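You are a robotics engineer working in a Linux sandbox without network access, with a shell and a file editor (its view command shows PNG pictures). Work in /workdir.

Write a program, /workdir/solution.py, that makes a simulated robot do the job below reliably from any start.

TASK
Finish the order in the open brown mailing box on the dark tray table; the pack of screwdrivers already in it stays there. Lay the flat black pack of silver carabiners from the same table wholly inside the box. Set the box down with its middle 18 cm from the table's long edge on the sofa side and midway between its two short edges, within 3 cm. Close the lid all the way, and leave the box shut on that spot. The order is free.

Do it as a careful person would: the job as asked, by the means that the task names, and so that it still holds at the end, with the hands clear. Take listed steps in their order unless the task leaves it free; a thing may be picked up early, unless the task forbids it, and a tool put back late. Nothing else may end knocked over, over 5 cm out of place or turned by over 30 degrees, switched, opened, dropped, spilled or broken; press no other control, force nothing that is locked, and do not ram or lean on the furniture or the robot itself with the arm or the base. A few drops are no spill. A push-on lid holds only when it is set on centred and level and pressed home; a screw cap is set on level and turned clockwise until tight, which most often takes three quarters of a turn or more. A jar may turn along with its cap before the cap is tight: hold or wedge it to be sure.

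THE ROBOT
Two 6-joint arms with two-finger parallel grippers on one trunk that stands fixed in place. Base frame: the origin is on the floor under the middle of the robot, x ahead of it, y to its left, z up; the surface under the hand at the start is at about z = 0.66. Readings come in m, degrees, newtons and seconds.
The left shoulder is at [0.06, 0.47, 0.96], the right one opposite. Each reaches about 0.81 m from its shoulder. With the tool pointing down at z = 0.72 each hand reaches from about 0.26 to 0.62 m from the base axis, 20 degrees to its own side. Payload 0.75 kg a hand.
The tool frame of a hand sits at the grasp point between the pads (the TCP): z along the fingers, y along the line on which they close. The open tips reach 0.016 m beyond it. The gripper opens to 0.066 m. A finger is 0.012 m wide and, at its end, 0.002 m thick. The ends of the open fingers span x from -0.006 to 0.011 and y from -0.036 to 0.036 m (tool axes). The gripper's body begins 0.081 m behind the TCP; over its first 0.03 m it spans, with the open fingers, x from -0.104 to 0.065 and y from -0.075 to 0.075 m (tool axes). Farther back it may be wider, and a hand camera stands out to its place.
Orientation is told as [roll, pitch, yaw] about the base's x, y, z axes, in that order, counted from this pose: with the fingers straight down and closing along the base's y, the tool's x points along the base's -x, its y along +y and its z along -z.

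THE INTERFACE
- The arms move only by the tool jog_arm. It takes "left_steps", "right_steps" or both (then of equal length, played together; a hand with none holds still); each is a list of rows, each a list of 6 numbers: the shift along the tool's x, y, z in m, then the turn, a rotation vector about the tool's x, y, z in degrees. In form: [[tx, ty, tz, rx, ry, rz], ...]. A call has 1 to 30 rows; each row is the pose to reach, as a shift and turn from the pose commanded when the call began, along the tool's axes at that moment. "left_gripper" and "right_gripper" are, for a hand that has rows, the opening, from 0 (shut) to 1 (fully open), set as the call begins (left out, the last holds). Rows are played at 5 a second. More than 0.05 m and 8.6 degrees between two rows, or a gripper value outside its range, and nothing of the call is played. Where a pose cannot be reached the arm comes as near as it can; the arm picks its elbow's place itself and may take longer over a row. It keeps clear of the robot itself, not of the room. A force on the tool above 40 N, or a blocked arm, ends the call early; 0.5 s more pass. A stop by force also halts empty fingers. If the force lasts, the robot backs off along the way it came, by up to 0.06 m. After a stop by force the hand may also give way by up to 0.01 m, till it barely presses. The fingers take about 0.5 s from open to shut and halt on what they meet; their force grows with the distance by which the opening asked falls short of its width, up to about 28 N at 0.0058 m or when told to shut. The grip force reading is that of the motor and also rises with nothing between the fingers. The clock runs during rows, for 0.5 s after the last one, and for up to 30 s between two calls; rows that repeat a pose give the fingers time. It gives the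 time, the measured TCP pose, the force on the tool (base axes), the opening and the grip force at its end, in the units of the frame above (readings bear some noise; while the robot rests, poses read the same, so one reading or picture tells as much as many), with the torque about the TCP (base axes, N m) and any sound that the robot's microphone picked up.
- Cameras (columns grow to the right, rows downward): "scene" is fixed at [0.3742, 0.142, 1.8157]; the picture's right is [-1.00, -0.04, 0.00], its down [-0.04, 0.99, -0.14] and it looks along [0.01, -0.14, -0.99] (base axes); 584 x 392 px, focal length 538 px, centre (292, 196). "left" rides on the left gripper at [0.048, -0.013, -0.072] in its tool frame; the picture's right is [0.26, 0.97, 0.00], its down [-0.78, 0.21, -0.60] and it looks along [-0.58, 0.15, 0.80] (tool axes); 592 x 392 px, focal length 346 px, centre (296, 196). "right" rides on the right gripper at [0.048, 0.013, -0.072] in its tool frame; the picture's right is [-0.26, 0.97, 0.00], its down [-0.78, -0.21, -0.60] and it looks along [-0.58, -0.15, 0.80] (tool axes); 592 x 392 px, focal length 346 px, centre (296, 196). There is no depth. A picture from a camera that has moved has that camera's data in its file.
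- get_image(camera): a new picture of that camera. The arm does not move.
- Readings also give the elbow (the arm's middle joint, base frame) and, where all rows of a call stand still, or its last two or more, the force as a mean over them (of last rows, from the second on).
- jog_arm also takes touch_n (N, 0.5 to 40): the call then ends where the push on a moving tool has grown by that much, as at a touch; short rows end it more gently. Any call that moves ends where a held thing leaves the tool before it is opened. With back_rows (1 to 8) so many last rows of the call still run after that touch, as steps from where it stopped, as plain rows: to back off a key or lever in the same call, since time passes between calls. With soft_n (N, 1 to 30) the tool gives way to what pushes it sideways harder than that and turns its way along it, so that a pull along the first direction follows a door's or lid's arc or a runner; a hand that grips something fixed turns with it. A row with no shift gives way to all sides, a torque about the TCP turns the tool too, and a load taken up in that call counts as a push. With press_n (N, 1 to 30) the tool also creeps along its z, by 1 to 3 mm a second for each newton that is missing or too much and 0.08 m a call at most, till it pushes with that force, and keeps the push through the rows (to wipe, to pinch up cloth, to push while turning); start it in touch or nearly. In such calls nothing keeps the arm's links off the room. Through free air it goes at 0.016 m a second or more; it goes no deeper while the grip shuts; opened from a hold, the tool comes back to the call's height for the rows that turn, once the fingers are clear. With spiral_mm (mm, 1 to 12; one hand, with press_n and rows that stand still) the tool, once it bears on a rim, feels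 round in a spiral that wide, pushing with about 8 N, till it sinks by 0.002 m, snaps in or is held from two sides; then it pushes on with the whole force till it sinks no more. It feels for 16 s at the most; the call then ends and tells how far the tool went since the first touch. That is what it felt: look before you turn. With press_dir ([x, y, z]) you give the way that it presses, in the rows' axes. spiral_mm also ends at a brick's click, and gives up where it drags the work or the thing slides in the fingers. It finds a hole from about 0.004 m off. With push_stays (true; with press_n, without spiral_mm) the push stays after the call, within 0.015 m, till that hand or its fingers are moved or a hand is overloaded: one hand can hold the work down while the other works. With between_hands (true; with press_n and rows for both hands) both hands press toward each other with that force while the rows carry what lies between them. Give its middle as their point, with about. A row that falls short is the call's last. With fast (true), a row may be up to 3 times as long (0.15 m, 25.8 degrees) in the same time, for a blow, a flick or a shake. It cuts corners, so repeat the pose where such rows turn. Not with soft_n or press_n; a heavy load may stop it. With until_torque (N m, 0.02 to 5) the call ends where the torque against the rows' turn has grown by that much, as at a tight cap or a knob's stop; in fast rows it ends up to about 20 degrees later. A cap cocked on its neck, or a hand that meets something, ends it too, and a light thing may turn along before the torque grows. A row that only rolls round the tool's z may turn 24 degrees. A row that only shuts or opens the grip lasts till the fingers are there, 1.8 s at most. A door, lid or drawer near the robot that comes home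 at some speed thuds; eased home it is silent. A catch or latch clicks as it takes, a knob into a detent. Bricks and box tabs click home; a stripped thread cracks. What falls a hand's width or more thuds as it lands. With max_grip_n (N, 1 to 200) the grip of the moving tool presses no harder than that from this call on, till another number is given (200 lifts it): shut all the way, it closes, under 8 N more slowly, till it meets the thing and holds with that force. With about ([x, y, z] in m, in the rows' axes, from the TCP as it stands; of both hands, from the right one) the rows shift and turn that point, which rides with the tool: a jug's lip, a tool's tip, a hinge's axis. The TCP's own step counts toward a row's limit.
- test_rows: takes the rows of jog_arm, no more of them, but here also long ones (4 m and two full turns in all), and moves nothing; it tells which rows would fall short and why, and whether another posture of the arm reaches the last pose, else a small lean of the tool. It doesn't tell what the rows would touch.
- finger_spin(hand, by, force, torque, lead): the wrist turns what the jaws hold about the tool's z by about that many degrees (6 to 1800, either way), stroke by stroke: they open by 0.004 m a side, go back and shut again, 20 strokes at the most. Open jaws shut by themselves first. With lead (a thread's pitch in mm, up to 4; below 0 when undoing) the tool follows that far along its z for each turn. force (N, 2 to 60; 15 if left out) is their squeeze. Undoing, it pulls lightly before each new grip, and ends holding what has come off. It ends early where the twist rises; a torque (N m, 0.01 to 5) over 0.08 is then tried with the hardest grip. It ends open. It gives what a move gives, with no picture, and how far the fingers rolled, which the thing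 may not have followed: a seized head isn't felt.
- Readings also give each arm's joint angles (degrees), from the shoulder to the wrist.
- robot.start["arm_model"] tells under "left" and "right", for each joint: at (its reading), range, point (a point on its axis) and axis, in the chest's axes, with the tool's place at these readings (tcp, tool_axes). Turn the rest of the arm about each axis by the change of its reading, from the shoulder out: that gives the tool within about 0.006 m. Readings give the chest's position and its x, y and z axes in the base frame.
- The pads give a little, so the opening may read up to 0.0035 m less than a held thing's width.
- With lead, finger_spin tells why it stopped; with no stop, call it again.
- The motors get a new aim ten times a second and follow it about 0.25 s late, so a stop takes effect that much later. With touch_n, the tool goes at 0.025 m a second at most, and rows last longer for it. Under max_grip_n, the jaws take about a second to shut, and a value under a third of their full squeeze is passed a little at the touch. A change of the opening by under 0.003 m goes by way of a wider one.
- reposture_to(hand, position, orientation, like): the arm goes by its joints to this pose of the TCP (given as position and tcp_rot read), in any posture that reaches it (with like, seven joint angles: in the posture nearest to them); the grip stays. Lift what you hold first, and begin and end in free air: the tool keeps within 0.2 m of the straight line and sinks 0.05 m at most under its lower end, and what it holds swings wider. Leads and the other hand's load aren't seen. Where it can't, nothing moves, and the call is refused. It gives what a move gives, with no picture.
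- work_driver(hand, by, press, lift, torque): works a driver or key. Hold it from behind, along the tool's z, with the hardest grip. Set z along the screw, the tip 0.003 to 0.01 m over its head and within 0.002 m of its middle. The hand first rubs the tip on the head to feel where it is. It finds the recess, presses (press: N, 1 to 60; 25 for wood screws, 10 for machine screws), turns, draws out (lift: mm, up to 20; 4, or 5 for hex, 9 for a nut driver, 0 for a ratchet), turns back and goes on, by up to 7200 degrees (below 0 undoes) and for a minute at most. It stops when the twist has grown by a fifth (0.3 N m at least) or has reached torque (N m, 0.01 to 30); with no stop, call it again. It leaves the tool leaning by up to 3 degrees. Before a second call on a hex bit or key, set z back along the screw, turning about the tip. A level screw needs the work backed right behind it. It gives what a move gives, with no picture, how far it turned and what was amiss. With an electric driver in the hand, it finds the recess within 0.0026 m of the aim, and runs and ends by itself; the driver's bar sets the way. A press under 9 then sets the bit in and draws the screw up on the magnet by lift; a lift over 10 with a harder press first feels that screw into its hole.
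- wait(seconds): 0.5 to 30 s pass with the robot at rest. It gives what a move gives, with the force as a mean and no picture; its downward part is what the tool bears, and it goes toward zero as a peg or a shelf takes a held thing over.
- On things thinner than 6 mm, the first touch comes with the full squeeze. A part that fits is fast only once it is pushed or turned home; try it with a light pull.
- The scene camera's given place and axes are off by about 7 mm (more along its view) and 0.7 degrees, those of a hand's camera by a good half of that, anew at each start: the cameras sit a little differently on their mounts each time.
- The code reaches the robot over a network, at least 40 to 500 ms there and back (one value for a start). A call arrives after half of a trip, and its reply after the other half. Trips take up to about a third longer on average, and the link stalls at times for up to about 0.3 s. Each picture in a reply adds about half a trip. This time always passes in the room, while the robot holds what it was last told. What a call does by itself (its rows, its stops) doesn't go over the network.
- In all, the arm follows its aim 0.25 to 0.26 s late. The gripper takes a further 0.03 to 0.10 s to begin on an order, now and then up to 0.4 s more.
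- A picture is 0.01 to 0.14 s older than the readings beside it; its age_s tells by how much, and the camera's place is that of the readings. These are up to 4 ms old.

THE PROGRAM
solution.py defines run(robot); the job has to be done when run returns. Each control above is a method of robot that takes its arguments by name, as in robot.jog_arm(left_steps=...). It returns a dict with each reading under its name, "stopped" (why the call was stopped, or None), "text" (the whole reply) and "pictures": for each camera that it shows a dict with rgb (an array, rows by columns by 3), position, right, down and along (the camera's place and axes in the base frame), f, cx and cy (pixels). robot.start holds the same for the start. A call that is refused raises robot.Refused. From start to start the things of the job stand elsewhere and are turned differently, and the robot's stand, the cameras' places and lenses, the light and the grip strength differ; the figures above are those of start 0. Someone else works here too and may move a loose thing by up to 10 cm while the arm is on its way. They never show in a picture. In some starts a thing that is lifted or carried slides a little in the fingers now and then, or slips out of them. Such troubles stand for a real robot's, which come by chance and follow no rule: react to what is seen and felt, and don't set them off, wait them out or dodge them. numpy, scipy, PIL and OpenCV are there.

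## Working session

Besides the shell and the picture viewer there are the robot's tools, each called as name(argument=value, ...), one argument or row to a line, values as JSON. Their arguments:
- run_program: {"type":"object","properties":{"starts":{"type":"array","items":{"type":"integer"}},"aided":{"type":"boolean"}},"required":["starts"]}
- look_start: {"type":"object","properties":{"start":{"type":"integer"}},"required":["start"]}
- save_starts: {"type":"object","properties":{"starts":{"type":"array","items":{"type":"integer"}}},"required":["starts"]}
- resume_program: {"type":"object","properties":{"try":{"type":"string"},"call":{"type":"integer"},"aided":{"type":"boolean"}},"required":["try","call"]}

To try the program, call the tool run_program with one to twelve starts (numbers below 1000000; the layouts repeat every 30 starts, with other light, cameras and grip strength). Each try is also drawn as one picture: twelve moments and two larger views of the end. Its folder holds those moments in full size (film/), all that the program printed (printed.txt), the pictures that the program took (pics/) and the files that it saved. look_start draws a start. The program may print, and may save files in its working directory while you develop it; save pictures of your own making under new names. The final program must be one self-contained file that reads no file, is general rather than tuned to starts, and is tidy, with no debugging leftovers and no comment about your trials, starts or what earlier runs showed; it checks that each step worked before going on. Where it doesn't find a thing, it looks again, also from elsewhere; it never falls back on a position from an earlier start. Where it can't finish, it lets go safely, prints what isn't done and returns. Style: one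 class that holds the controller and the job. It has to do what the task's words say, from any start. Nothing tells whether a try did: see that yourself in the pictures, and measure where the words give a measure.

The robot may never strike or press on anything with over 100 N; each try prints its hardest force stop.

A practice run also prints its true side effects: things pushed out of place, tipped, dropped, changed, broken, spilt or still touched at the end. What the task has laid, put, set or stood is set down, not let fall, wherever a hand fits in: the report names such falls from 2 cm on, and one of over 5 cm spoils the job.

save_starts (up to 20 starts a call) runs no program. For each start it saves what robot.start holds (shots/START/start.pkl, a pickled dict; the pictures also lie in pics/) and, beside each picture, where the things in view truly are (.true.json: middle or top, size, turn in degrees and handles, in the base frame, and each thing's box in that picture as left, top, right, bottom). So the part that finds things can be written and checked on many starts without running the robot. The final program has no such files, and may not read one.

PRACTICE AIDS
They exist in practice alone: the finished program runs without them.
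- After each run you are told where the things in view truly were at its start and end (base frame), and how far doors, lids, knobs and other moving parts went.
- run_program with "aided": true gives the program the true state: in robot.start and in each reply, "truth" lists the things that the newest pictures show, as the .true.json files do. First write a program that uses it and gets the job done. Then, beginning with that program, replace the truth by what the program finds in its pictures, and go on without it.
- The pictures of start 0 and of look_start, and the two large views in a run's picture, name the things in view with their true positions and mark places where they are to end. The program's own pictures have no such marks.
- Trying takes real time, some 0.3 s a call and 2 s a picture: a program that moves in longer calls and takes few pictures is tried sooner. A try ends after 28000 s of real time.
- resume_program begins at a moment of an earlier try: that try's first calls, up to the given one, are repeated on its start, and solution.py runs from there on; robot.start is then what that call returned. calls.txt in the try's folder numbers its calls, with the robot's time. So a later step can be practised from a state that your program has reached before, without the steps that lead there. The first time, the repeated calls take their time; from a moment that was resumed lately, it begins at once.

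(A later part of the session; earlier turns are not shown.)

View /workdir/pics/m0.png

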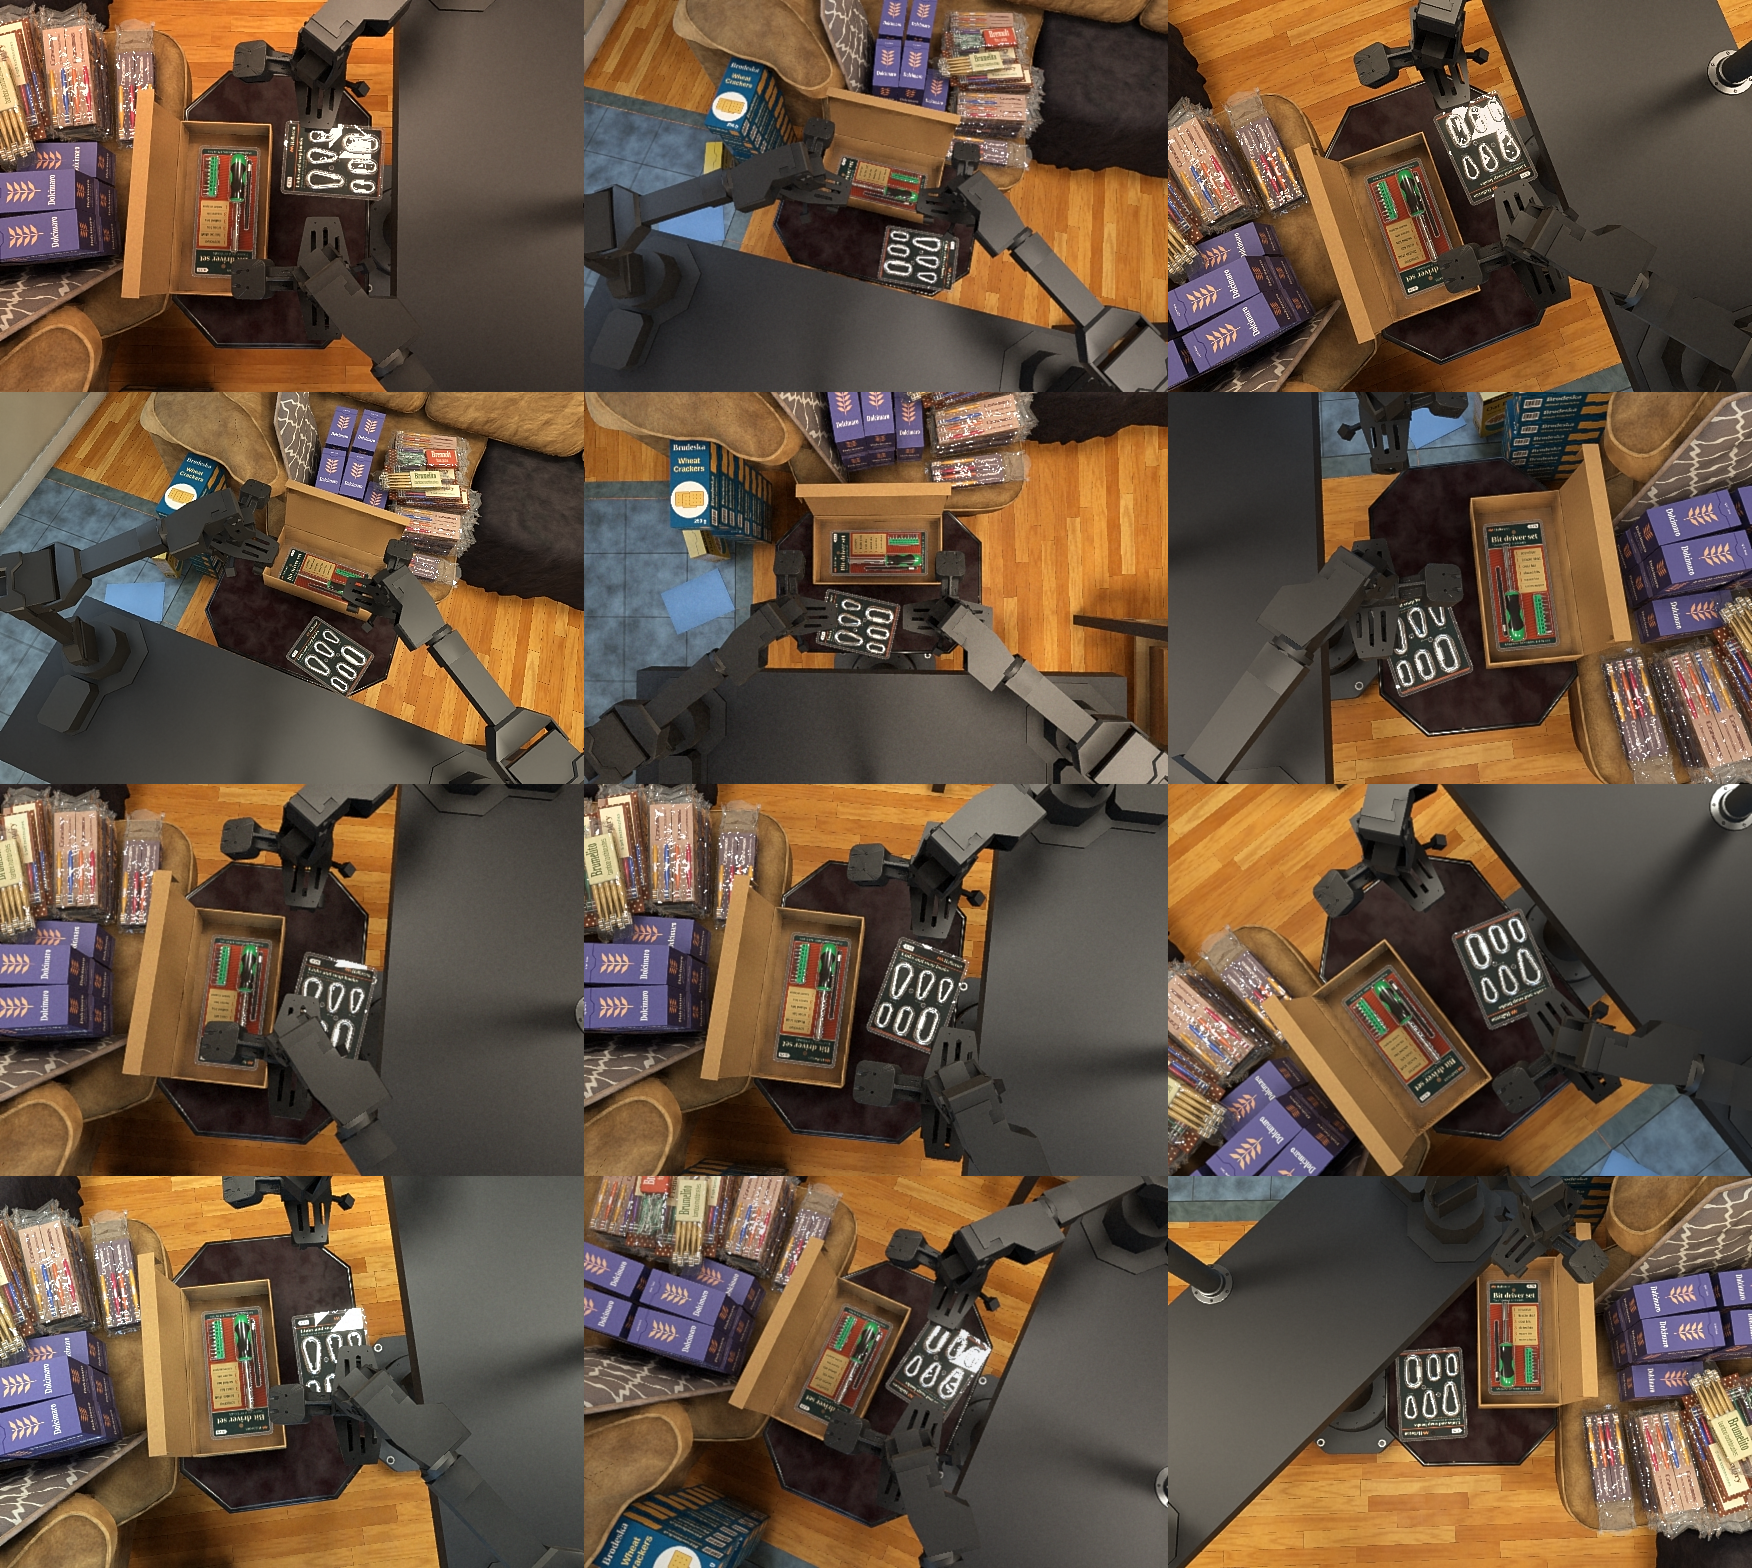

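View /workdir/pics/m1.png

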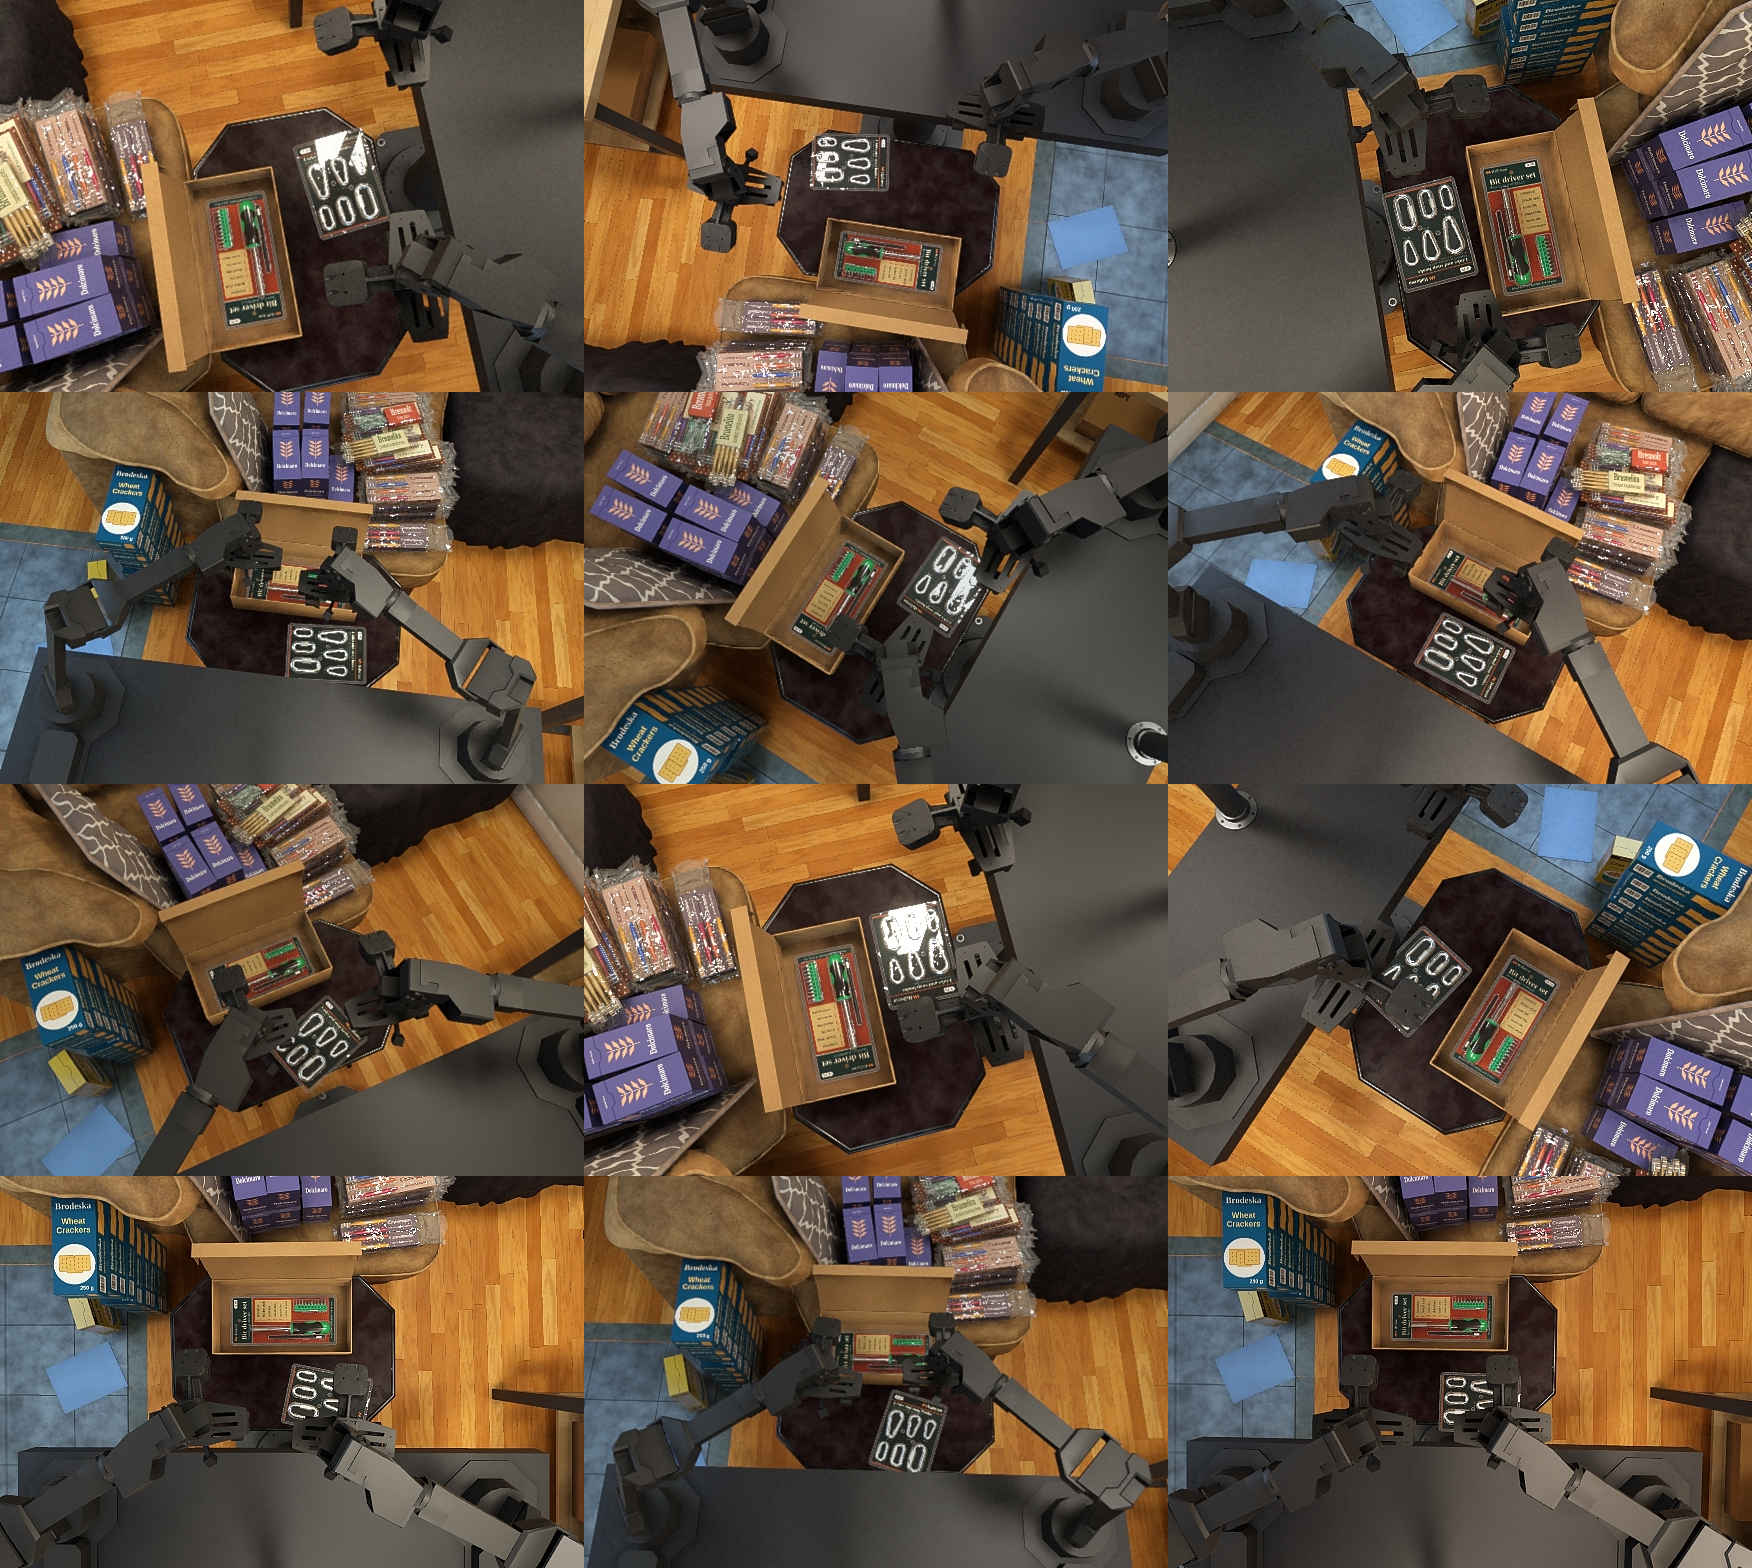

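look_start(
  start=11,
)

```text
t: 0.0
left_position: [0.2819, 0.4224, 1.133]
left_tcp_rot: [0.1, 0.1, -0.1]
left_wrist_force: [-0.5, 0.1, -0.4]
left_torque: [-0.01, -0.02, -0.03]
left_opening: 0.0659
left_finger_force: 0.1
left_joint angles: [12.2, -23.2, 0.0, 99.0, -0.1, 104.4, 12.0]
left_elbow: [-0.0019, 0.483, 1.2591]
right_position: [0.3962, -0.4697, 1.037]
right_tcp_rot: [0.1, 0.4, 0.1]
right_wrist_force: [-0.3, 0.0, -0.4]
right_torque: [0.05, 0.03, -0.04]
right_opening: 0.0659
right_finger_force: 0.0
right_joint angles: [0.0, -3.9, 0.0, 99.0, 0.1, 85.3, -0.1]
right_elbow: [0.0991, -0.4701, 1.2631]
chest position: [-0.0, -0.0, 0.9599]
chest axes: [[1.0, 0.0, 0.0], [0.0, 1.0, 0.0], [0.0, 0.0, 1.0]]
pictures: runs/003_start11/pics/000_scene.png, runs/003_start11/pics/000_right.png, runs/003_start11/pics/000_left.png
```

```bash
cd /workdir && cat shots/11/pics/000_scene.true.json; echo; for s in 0 1 4 11; do for c in left right; do python3 -c "
import json
print($s,'$c',[t['name'] for t in json.load(open('shots/$s/pics/000_$c.true.json'))['things']])"; done; done; python3 -c "
from PIL import Image
W=Image.new('RGB',(584*2+592,392*2))
W.paste(Image.open('runs/003_start11/pics/000_scene.png').resize((584*2,392*2),Image.LANCZOS),(0,0))
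W.paste(Image.open('runs/003_start11/pics/000_left.png'),(584*2,0))
W.paste(Image.open('runs/003_start11/pics/000_right.png'),(584*2,392))
W.save('pics/a.png')
W=Image.new('RGB',(1600,900))
W.paste(Image.open('shots/14/pics/000_scene.png').crop((190,150,350,330)).resize((800,900),Image.LANCZOS),(0,0))
W.paste(Image.open('shots/0/pics/000_scene.png').crop((250,70,410,250)).resize((800,900),Image.LANCZOS),(800,0))
W.save('pics/b.png')
"
```

```text
{"time_s": 0.0, "things": [{"name": "carabiner pack", "centre": [0.276, 0.165, 0.667], "size": [0.162, 0.219, 0.014], "yaw": -132.0, "tilt": 0, "foot_top_z": [0.66, 0.673], "box": [228, 171, 300, 266]}, {"name": "mailing box", "centre": [0.325, 0.407, 0.704], "size": [0.345, 0.185, 0.088], "yaw": -45.0, "tilt": 0, "foot_top_z": [0.66, 0.748], "box": [309, 81, 394, 233]}, {"name": "tray table", "top": [0.252, 0.323, 0.66], "size": [0.54, 0.36], "yaw": -45.0}, {"name": "mailing box lid", "centre": [0.403, 0.485, 0.855], "handles": [[0.398, 0.48, 0.937]], "moves": "turns", "axis": [-0.71, 0.71, 0.0], "pivot": [0.391, 0.473, 0.749], "now": 100.0, "shut_open": [0.0, 100.0], "box": [389, 46, 430, 229]}, {"name": "tape measure card", "centre": [0.548, -0.689, 0.806], "size": [0.098, 0.194, 0.013], "yaw": -45.0, "tilt": 0, "foot_top_z": [0.8, 0.813]}, {"name": "tape measure", "centre": [0.514, -0.722, 0.822], "size": [0.081, 0.074, 0.04], "yaw": -45.0, "tilt": 0, "foot_top_z": [0.802, 0.842]}, {"name": "tape measure", "centre": [0.656, -0.581, 0.822], "size": [0.081, 0.074, 0.04], "yaw": -45.0, "tilt": 0, "foot_top_z": [0.802, 0.842]}, {"name": "tape measure card", "centre": [0.689, -0.548, 0.806], "size": [0.098, 0.194, 0.013], "yaw": -45.0, "tilt": 0, "foot_top_z": [0.8, 0.813]}]}
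0 left ['carabiner pack', 'mailing box', 'tray table', 'mailing box lid', 'screwdriver pack']
0 right ['carabiner pack', 'mailing box', 'tray table', 'mailing box lid', 'screwdriver pack']
1 left ['carabiner pack', 'mailing box', 'tray table', 'mailing box lid', 'screwdriver pack']
1 right ['carabiner pack', 'mailing box', 'tray table', 'mailing box lid', 'screwdriver pack']
4 left ['carabiner pack', 'mailing box', 'tray table', 'mailing box lid', 'screwdriver pack']
4 right ['carabiner pack', 'mailing box', 'tray table', 'mailing box lid', 'screwdriver pack']
11 left ['carabiner pack', 'mailing box', 'tray table', 'mailing box lid', 'tape measure card', 'tape measure', 'tape measure', 'tape measure card']
11 right ['carabiner pack', 'mailing box', 'tray table', 'mailing box lid', 'tape measure card', 'tape measure', 'tape measure', 'tape measure card']
```

View /workdir/pics/a.png

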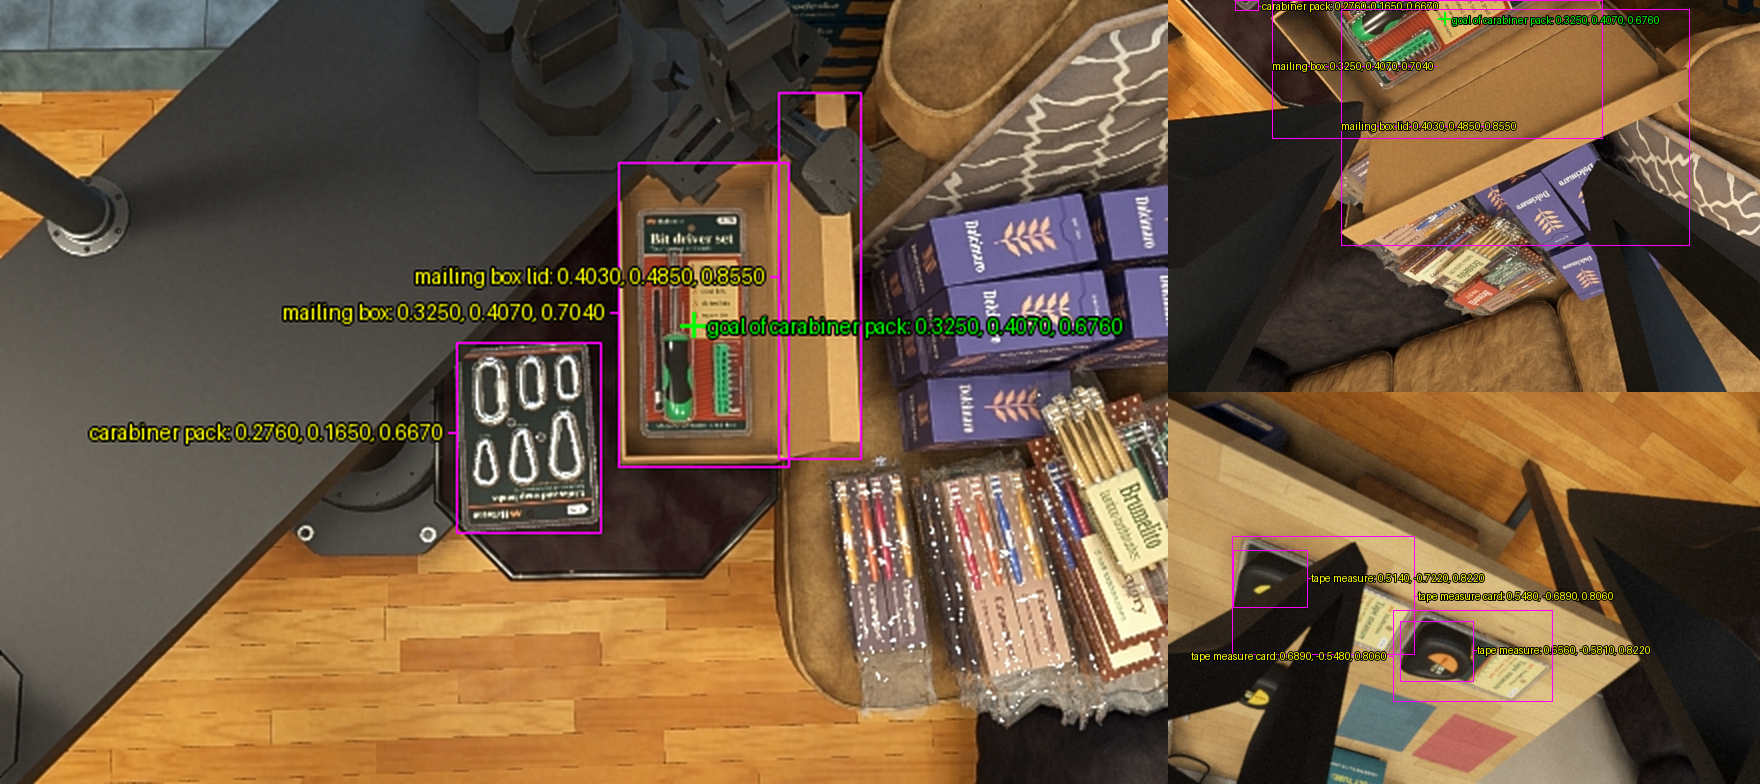

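View /workdir/pics/b.png

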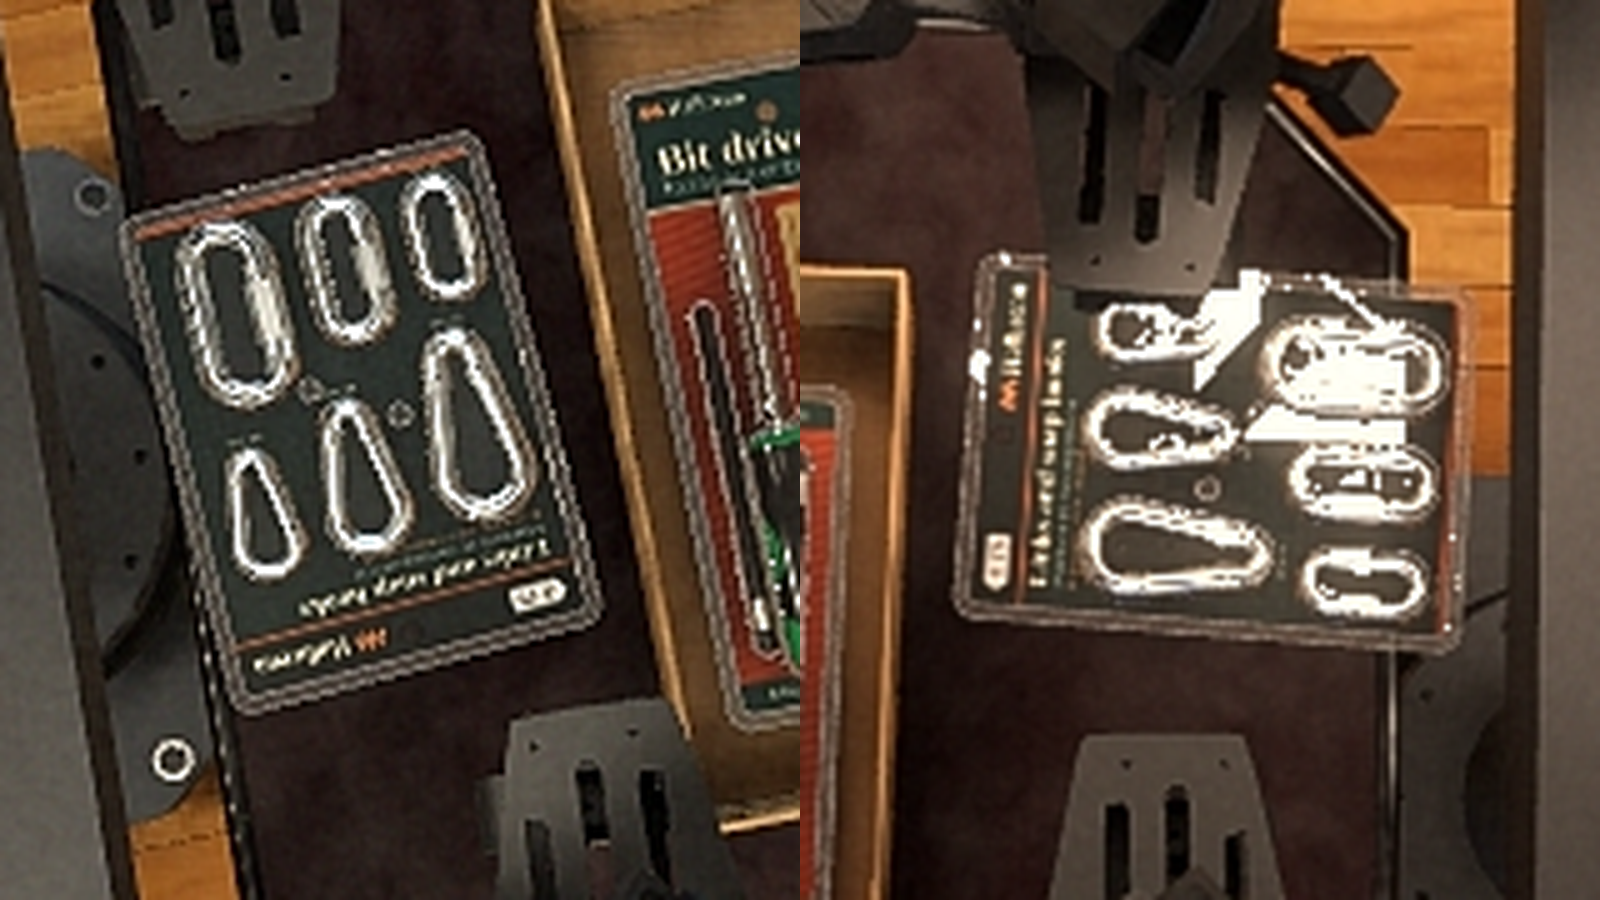

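```bash
mkdir -p /workdir/dev && cd /workdir/dev && cat > common.py <<'E'
import json,pickle,numpy as np,cv2
from PIL import Image
from scipy.spatial.transform import Rotation as Rot
def load(s):
    d=pickle.load(open(f'/workdir/shots/{s}/start.pkl','rb'))
    t={x['name']:x for x in json.load(open(f'/workdir/shots/{s}/pics/000_scene.true.json'))['things']}
    return d,t
def proj(c,P):
    P=np.asarray(P,float)-np.asarray(c['position'])
    z=P@np.asarray(c['along'])
    return np.stack([c['cx']+c['f']*(P@np.asarray(c['right']))/z,c['cy']+c['f']*(P@np.asarray(c['down']))/z],-1)
def ray(c,u,v):
    return np.asarray(c['along'])+(u-c['cx'])/c['f']*np.asarray(c['right'])+(v-c['cy'])/c['f']*np.asarray(c['down'])
def onz(c,u,v,z):
    r=ray(c,u,v);p=np.asarray(c['position']);return p+r*(z-p[2])/r[2]
def ortho(c,z,x0,x1,y0,y1,res):
    # picture up = +x, picture right = -y
    xs=np.arange(x1,x0,-res);ys=np.arange(y1,y0,-res)
    X,Y=np.meshgrid(xs,ys,indexing='ij')
    uv=proj(c,np.stack([X,Y,np.full_like(X,z)],-1)).astype(np.float32)-0.5
    return cv2.remap(c['rgb'],uv[...,0],uv[...,1],cv2.INTER_CUBIC)
def loadpic(path):
    c=json.load(open(path.replace('.png','.json')))
    c={k:(np.array(v) if isinstance(v,list) else v) for k,v in c.items()}
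    c['rgb']=np.array(Image.open(path).convert('RGB'))
    return c
E
python3 -c "
from common import *
out=[]
for s in (13,19,12,25,4,1):
    d,t=load(s);c=d['pictures']['scene'];T=t['tray table']['top']
    im=ortho(c,0.66,T[0]-.28,T[0]+.28,T[1]-.36,T[1]+.36,0.00125).copy()
    for dx in (-.2,.2): cv2.line(im,(0,int((.28-dx)/.00125)),(600,int((.28-dx)/.00125)),(0,255,0),1)
    for dy in (-.29,.29): cv2.line(im,(int((.36-dy)/.00125),0),(int((.36-dy)/.00125),600),(0,255,0),1)
    out.append(im[:448,:576])
Image.fromarray(np.vstack([np.hstack(out[:3]),np.hstack(out[3:])])).save('../pics/a.png')
# platform edge
for s,uv in ((0,(397,200)),(4,(400,280)),(25,None),(15,(300,285)),(22,(200,294)),(21,(250,276))):
    if uv is None: continue
    d,t=load(s);c=d['pictures']['scene']
    print(s,[onz(c,*uv,z)[0].round(3) for z in (.75,.8,.83,.86,.9)])
"

```

```text
0 [np.float64(0.17), np.float64(0.18), np.float64(0.185), np.float64(0.191), np.float64(0.199)]
4 [np.float64(0.166), np.float64(0.176), np.float64(0.181), np.float64(0.187), np.float64(0.195)]
15 [np.float64(0.205), np.float64(0.193), np.float64(0.186), np.float64(0.179), np.float64(0.169)]
22 [np.float64(0.185), np.float64(0.177), np.float64(0.173), np.float64(0.169), np.float64(0.163)]
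21 [np.float64(0.167), np.float64(0.176), np.float64(0.182), np.float64(0.188), np.float64(0.195)]
```

View /workdir/pics/a.png

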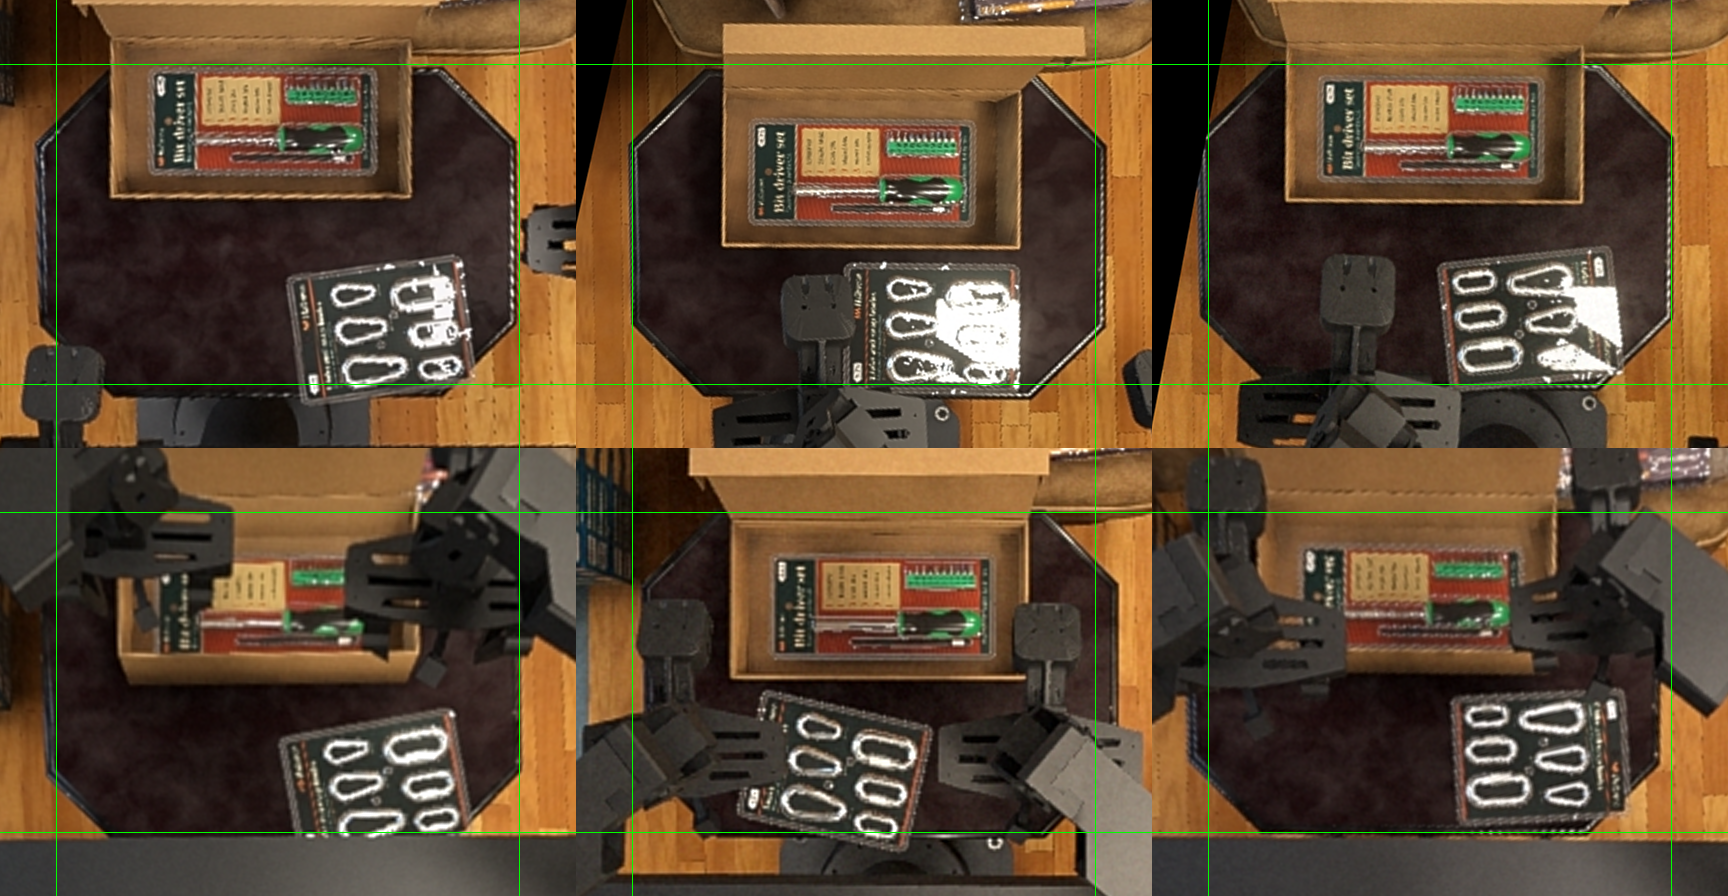

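```bash
cd /workdir/dev && cat > lib0.py <<'E'
import numpy as np, cv2, pickle
from scipy.spatial.transform import Rotation as Rot
R0=np.diag([-1.,1,-1])
def rpy(r,p,y): return Rot.from_euler('xyz',[r,p,y],degrees=True).as_matrix()@R0
def rz(a): return Rot.from_euler('z',a,degrees=True).as_matrix()
def rv(ax,a): return Rot.from_rotvec(np.array(ax,float)/np.linalg.norm(ax)*np.radians(a)).as_matrix()
np.set_printoptions(precision=4,suppress=True,linewidth=200)
class B:
    def __init__(s,robot):
        s.r=robot;s.last=robot.start;s.cmd={}
        for h in('left','right'):
            p,R=s.pose(h);s.cmd[h]=(p+[0,0,.005],R)
        s.truth={}
        s.upd(s.last)
    def upd(s,r):
        for t in (r.get('truth') or []):
            if isinstance(t,dict): s.truth[t['name']]=t
    def pose(s,h): return np.array(s.last[h+'_position']),rpy(*s.last[h+'_tcp_rot'])
    def pic(s,c):
        r=s.r.get_image(camera=c);s.upd(r);return r['pictures'][c]
    def rows(s,h,way,step,turn):
        p0,Q=s.cmd[h];a,A=p0,Q;out=[]
        for b,Bm in way:
            b=np.array(b,float)
            w=Rot.from_matrix(A.T@Bm).as_rotvec()
            n=max(1,int(np.ceil(max(np.linalg.norm(b-a)/step,np.degrees(np.linalg.norm(w))/turn))))
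            for i in range(1,n+1): out.append((a+(b-a)*i/n,A@Rot.from_rotvec(w*i/n).as_matrix()))
            a,A=b,Bm
        return out
    def rel(s,h,poses):
        p0,Q=s.cmd[h]
        return [[*map(float,Q.T@(p-p0)),*map(float,Rot.from_matrix(Q.T@R).as_rotvec(degrees=True))] for p,R in poses]
    def go(s,h,p,R=None,step=.03,turn=7,grip=None,hold=0,verbose=False,**kw):
        R=s.cmd[h][1] if R is None else R
        poses=s.rows(h,[(p,R)],step,turn);poses+=poses[-1:]*hold
        return s.play(h,poses,grip,verbose,**kw)
    def play(s,h,poses,grip=None,verbose=False,**kw):
        while poses:
            part,poses=poses[:30],poses[30:]
            a={h+'_steps':s.rel(h,part)}
            if grip is not None:a[h+'_gripper']=grip
            off=s.cmd[h][0]-s.pose(h)[0]
            s.last=s.r.jog_arm(**a,**kw);s.upd(s.last)
            s.cmd[h]=part[-1]
            if verbose:print(s.last['text'],list(s.last.keys()),list(s.last['pictures']))
            L=s.last
            print(f"t{L['t']:.1f}",h,'cmd',part[-1][0],'err',s.pose(h)[0]-part[-1][0],'rerr',Rot.from_matrix(s.pose(h)[1]@part[-1][1].T).as_rotvec(degrees=True).round(1),'F',L[h+'_wrist_force'],'op',L[h+'_opening'],L[h+'_finger_force'],'q',L[h+'_joint angles'],L['stopped'])
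            if s.last['stopped']:
                s.cmd[h]=(s.pose(h)[0]+off,part[-1][1] if np.allclose(part[0][1],part[-1][1]) else s.pose(h)[1]);break
        return s.last
E
cat > e1.py <<'E'
def run(robot):
    b=B(robot)
    print(robot.start.get('truth'))
    b.go('left',b.cmd['left'][0],verbose=True)
    b.go('left',[.33,.42,1.05],rpy(0,0,0))
    b.go('right',[.33,-.45,1.05],rpy(0,0,0))
    b.pic('scene')
    P=np.array(b.truth['carabiner pack']['centre'])
    h='right'
    # camera straight down
    for z in (.88,.80):
        b.go(h,[P[0]+.0,P[1],z],rpy(0,30,0) if z>.85 else rpy(0,20,0),hold=2);b.pic(h)
    b.go(h,[P[0]+.02,P[1],.86],rpy(0,0,0))
    for yaw in (90,-90):
        print(robot.test_rows(right_steps=b.rel(h,[(np.array([P[0]+.02,P[1],.86]),rpy(0,0,yaw))]+[(np.array([x,P[1],.68]),rpy(0,0,yaw)) for x in (.32,.3,.28,.27,.26,.25,.24,.22)]))['text'])
    b.go(h,[P[0]+.02,P[1]-.08,.78],rpy(0,0,90),hold=2);b.pic(h)
    b.go(h,[P[0]+.02,P[1]-.05,.72],rpy(0,0,90),hold=2);b.pic(h);b.pic('scene')
    b.go(h,[P[0]+.02,P[1]-.05,.72],rpy(0,0,90),hold=4,grip=0,verbose=True);b.pic(h)
    b.go(h,[P[0]+.04,P[1]-.14,.72],rv([1,0,0],30)@rpy(0,0,90),hold=2,grip=1);b.pic(h)
    b.go(h,[.4,-.25,.9],rpy(0,0,90))
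    b.go(h,[.52,-.30,.85],rv([1,0,0],45)@rpy(0,0,90),hold=2);b.pic(h)
    b.go('left',[.42,.12,.9],rv([1,0,0],-50)@rpy(0,0,-90),hold=2);b.pic('left')
    b.go(h,[.4,-.25,.9],rpy(0,0,0),hold=2);b.pic('left')
    b.go(h,[.4,-.25,.9],rpy(0,0,90),hold=2);b.pic('left')
E
cat lib0.py e1.py > ../solution.py
```

```text
(no output)
```

run_program(
  starts=[13],
  aided=true,
)

```text
start 13: the program ran to its end; ended at 41 s after 29 calls; force stops 0; side effects: none; picture: runs/004_start13/film.png
truly, at the start (base frame, m): carabiner pack middle [0.286, -0.18, 0.667], turned 7.0 degrees; mailing box middle [0.547, -0.032, 0.704], turned -90.0 degrees; tray table top [0.407, -0.05, 0.66], turned -90.0 degrees; mailing box lid middle [0.657, -0.032, 0.855], turned to 100.0 degrees (shut 0.0, open 100.0)
truly, at the end (base frame, m): carabiner pack middle [0.286, -0.18, 0.667], turned 7.0 degrees; mailing box middle [0.547, -0.032, 0.704], turned -90.0 degrees; tray table top [0.407, -0.05, 0.66], turned -90.0 degrees; mailing box lid middle [0.657, -0.032, 0.855], turned to 100.0 degrees (shut 0.0, open 100.0); screwdriver pack middle [0.545, -0.032, 0.678], turned 0.0 degrees
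truly, parts that move: mailing box lid turns from 0 (shut) to 100 (open) degrees: 100 at the start, 100 to 100 on the way, 100 at the end
6] None
t: 20.8
left_position: [0.3274, 0.4182, 1.0404]
left_tcp_rot: [-0.6, 0.8, 0.1]
left_wrist_force: [6.6, -1.7, 1.1]
left_mean force: [6.58, -1.65, 0.66]
left_torque: [0.03, 0.11, 0.02]
left_opening: 0.0659
left_finger_force: 0.0
left_joint angles: [10.4, -15.7, 0.0, 110.5, 0.7, 86.0, 10.5]
left_elbow: [0.036, 0.4741, 1.2649]
right_position: [0.3094, -0.2311, 0.7185]
right_tcp_rot: [-0.4, -0.1, 89.7]
right_wrist_force: [-6.4, -7.2, 5.4]
right_mean force: [-6.41, -7.03, 4.87]
right_torque: [0.24, -0.3, 0.03]
right_opening: 0.0
right_finger_force: 25.8
right_joint angles: [43.9, 31.3, 0.0, 121.5, -0.5, 26.8, -45.4]
right_elbow: [0.209, -0.3271, 1.1851]
right joints allow a turn about the tool's z of: [220.0, -130.0]
chest position: [0.0001, -0.0, 0.96]
chest axes: [[1.0, 0.0, 0.0], [0.0, 1.0, 0.0], [0.0, 0.0, 1.0]] ['stopped', 'text', 't', 'left_position', 'left_tcp_rot', 'left_wrist_force', 'left_mean force', 'left_torque', 'left_opening', 'left_finger_force', 'left_joint angles', 'left_elbow', 'right_position', 'right_tcp_rot', 'right_wrist_force', 'right_mean force', 'right_torque', 'right_opening', 'right_finger_force', 'right_joint angles', 'right_elbow', "right joints allow a turn about the tool's z of", 'chest position', 'chest axes', 'truth', 'pictures'] []
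t20.8 right cmd [ 0.306 -0.23   0.72 ] err [ 0.0034 -0.0011 -0.0015] rerr [ 0.1 -0.4 -0.3] F [-6.4, -7.2, 5.4] op 0.0 25.8 q [43.9, 31.3, 0.0, 121.5, -0.5, 26.8, -45.4] None
t23.1 right cmd [ 0.326 -0.32   0.72 ] err [ 0.008   0.0031 -0.0008] rerr [ 0.2 -1.3  0.1] F [5.1, 1.6, 3.0] op 0.0658 0.0 q [11.1, 31.6, 0.0, 135.4, 80.3, 29.8, -156.5] None
t25.4 right cmd [ 0.4  -0.25  0.9 ] err [-0.0011 -0.0014 -0.0103] rerr [-0.1  0.3 -0.3] F [-7.2, -5.8, -4.4] op 0.0658 0.2 q [32.8, 16.0, 0.0, 102.3, 0.1, 62.0, -56.9] None
t27.9 right cmd [ 0.52 -0.3   0.85] err [-0.0016  0.0021 -0.003 ] rerr [-0.1 -0.3  0.3] F [-17.2, 0.6, 2.4] op 0.0658 0.1 q [3.9, 35.1, 0.0, 92.3, 52.8, 62.0, -116.7] None
t32.1 left cmd [0.42 0.12 0.9 ] err [-0.0002  0.0008 -0.0016] rerr [-0.1 -0.1  0.4] F [-11.7, 7.0, 2.7] op 0.0659 0.0 q [28.7, 23.2, 0.0, 105.0, 67.7, 46.3, -108.6] None
t36.4 right cmd [ 0.4  -0.25  0.9 ] err [-0.0001 -0.0022 -0.0055] rerr [-0.1 -0.1 -0.2] F [-8.6, -7.0, -3.5] op 0.0658 0.0 q [32.7, 15.5, 0.0, 102.1, -0.1, 62.4, 33.0] None
t40.2 right cmd [ 0.4  -0.25  0.9 ] err [-0.0002 -0.0014 -0.0043] rerr [-0.2 -0.1 -0.1] F [-9.8, -7.0, -2.4] op 0.0658 0.1 q [32.8, 15.5, 0.0, 101.8, -0.3, 62.7, -57.0] None
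```

```bash
cd /workdir/runs/004_start13 && ls . pics film && grep -v "^left_\|^right_\|^chest" printed.txt | cut -c1-420 | head -30; cat calls.txt | head -8; cat > /workdir/dev/mont.py <<'E'
import sys
from PIL import Image, ImageDraw
# mont.py out cols scale files...
out,cols,sc=sys.argv[1],int(sys.argv[2]),float(sys.argv[3]);fs=sys.argv[4:]
w,h=int(592*sc),int(392*sc)
W=Image.new('RGB',(w*cols,h*((len(fs)+cols-1)//cols)))
for i,f in enumerate(fs):
    im=Image.open(f).convert('RGB');k=min(w/im.width,h/im.height);im=im.resize((int(im.width*k),int(im.height*k)),Image.LANCZOS)
    ImageDraw.Draw(im).text((3,3),'/'.join(f.split('/')[-3::2]),fill=(0,255,255))
    W.paste(im,(w*(i%cols),h*(i//cols)))
W.save(out)
E
python3 /workdir/dev/mont.py /workdir/pics/a.png 3 1 $(ls pics/*.png | grep -v 000_)
```

```text
.:
calls.txt
film
film.png
pics
printed.txt
solution.py

film:
00_0s.png
01_6s.png
02_6s.png
03_6s.png
04_11s.png
05_16s.png
06_19s.png
07_25s.png
08_32s.png
09_32s.png
10_40s.png
11_41s.png

pics:
000_left.json
000_left.png
000_right.json
000_right.png
000_scene.json
000_scene.png
005_scene.json
005_scene.png
007_right.json
007_right.png
010_right.json
010_right.png
016_right.json
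016_right.png
018_right.json
018_right.png
019_scene.json
019_scene.png
021_right.json
021_right.png
023_right.json
023_right.png
027_right.json
027_right.png
030_left.json
030_left.png
032_left.json
032_left.png
035_left.json
035_left.png
[{'name': 'carabiner pack', 'centre': [0.286, -0.18, 0.667], 'size': [0.162, 0.219, 0.014], 'yaw': 7.0, 'tilt': 0, 'foot_top_z': [0.66, 0.673]}, {'name': 'mailing box', 'centre': [0.547, -0.032, 0.704], 'size': [0.345, 0.185, 0.088], 'yaw': -90.0, 'tilt': 0, 'foot_top_z': [0.66, 0.748]}, {'name': 'tray table', 'top': [0.407, -0.05, 0.66], 'size': [0.54, 0.36], 'yaw': -90.0}, {'name': 'mailing box lid', 'centre': [0.6
t: 0.8
left joints allow a turn about the tool's z of: [230.0, -110.0]
t0.8 left cmd [0.2731 0.098  1.0816] err [ 0.      0.0001 -0.005 ] rerr [ 0.1 -0.   0.1] F [0.1, -0.3, 0.1] op 0.0659 0.0 q [60.2, 14.7, 0.0, 67.4, 0.1, 98.6, 60.1] None
t3.7 left cmd [0.33 0.42 1.05] err [-0.0014 -0.0032 -0.0097] rerr [-0.4  1.   0. ] F [12.6, -3.1, 4.7] op 0.0659 0.0 q [10.8, -15.3, 0.0, 110.1, 0.6, 86.1, 10.7] None
t5.5 right cmd [ 0.33 -0.45  1.05] err [ 0.0026  0.0011 -0.0068] rerr [ 0.3  0.2 -0. ] F [12.7, 1.4, 4.5] op 0.0659 0.0 q [4.2, -15.9, 0.0, 110.1, 0.3, 86.1, 4.1] None
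t9.0 right cmd [ 0.286 -0.18   0.88 ] err [-0.0011 -0.0044 -0.0032] rerr [-0.3 -0.6  0.1] F [-10.3, -10.3, 0.7] op 0.0659 0.1 q [41.6, 24.2, 0.0, 97.7, 19.0, 81.7, 34.8] None
t10.9 right cmd [ 0.286 -0.18   0.8  ] err [0.0045 0.0005 0.0015] rerr [ 0.6 -0.8 -0.1] F [4.3, 2.9, 4.7] op 0.0659 0.0 q [44.2, 28.4, 0.0, 104.8, 15.7, 61.4, 34.9] None
t12.4 right cmd [ 0.306 -0.18   0.86 ] err [ 0.0007 -0.002  -0.0123] rerr [-0.9  0.7 -0.2] F [12.5, 11.9, -2.5] op 0.0659 0.1 q [49.4, 17.1, 0.0, 110.3, 0.0, 53.8, 49.5] None
right hand would fall short: row 8, 9 (row 8: the arm would meet the robot's body; short by 0.009 m and 0.0 degrees; no clear posture reaches the last pose from here; it does with the tool turned by [-21.0, 21.0, 0.0] degrees about the base axes)
right hand would fall short: row 8, 9 (row 8: the arm would meet the robot's body; short by 0.009 m and 0.0 degrees; no clear posture reaches the last pose from here; it does with the tool turned by [0.0, 30.0, 0.0] degrees about the base axes)
t16.4 right cmd [ 0.306 -0.26   0.78 ] err [0.004  0.0015 0.0014] rerr [ 0.4 -0.8  0.1] F [3.1, 3.7, 5.8] op 0.0659 0.1 q [40.4, 18.4, 0.0, 126.3, -0.5, 34.4, -49.4] None
t18.3 right cmd [ 0.306 -0.23   0.72 ] err [ 0.0023 -0.0024 -0.0012] rerr [-0.1 -0.2 -0.1] F [-5.2, -6.7, 7.3] op 0.0659 0.1 q [43.9, 31.3, 0.0, 121.6, -0.5, 27.1, -45.6] None
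t: 20.8
right joints allow a turn about the tool's z of: [220.0, -130.0]
t20.8 right cmd [ 0.306 -0.23   0.72 ] err [ 0.0034 -0.0011 -0.0015] rerr [ 0.1 -0.4 -0.3] F [-6.4, -7.2, 5.4] op 0.0 25.8 q [43.9, 31.3, 0.0, 121.5, -0.5, 26.8, -45.4] None
t23.1 right cmd [ 0.326 -0.32   0.72 ] err [ 0.008   0.0031 -0.0008] rerr [ 0.2 -1.3  0.1] F [5.1, 1.6, 3.0] op 0.0658 0.0 q [11.1, 31.6, 0.0, 135.4, 80.3, 29.8, -156.5] None
t25.4 right cmd [ 0.4  -0.25  0.9 ] err [-0.0011 -0.0014 -0.0103] rerr [-0.1  0.3 -0.3] F [-7.2, -5.8, -4.4] op 0.0658 0.2 q [32.8, 16.0, 0.0, 102.3, 0.1, 62.0, -56.9] None
t27.9 right cmd [ 0.52 -0.3   0.85] err [-0.0016  0.0021 -0.003 ] rerr [-0.1 -0.3  0.3] F [-17.2, 0.6, 2.4] op 0.0658 0.1 q [3.9, 35.1, 0.0, 92.3, 52.8, 62.0, -116.7] None
t32.1 left cmd [0.42 0.12 0.9 ] err [-0.0002  0.0008 -0.0016] rerr [-0.1 -0.1  0.4] F [-11.7, 7.0, 2.7] op 0.0659 0.0 q [28.7, 23.2, 0.0, 105.0, 67.7, 46.3, -108.6] None
t36.4 right cmd [ 0.4  -0.25  0.9 ] err [-0.0001 -0.0022 -0.0055] rerr [-0.1 -0.1 -0.2] F [-8.6, -7.0, -3.5] op 0.0658 0.0 q [32.7, 15.5, 0.0, 102.1, -0.1, 62.4, 33.0] None
t40.2 right cmd [ 0.4  -0.25  0.9 ] err [-0.0002 -0.0014 -0.0043] rerr [-0.2 -0.1 -0.1] F [-9.8, -7.0, -2.4] op 0.0658 0.1 q [32.8, 15.5, 0.0, 101.8, -0.3, 62.7, -57.0] None
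1 0.8 s jog_arm
2 3.7 s jog_arm
3 5.5 s jog_arm
4 5.7 s get_image
5 9.0 s jog_arm
6 9.2 s get_image
7 10.9 s jog_arm
8 11.1 s get_image
```

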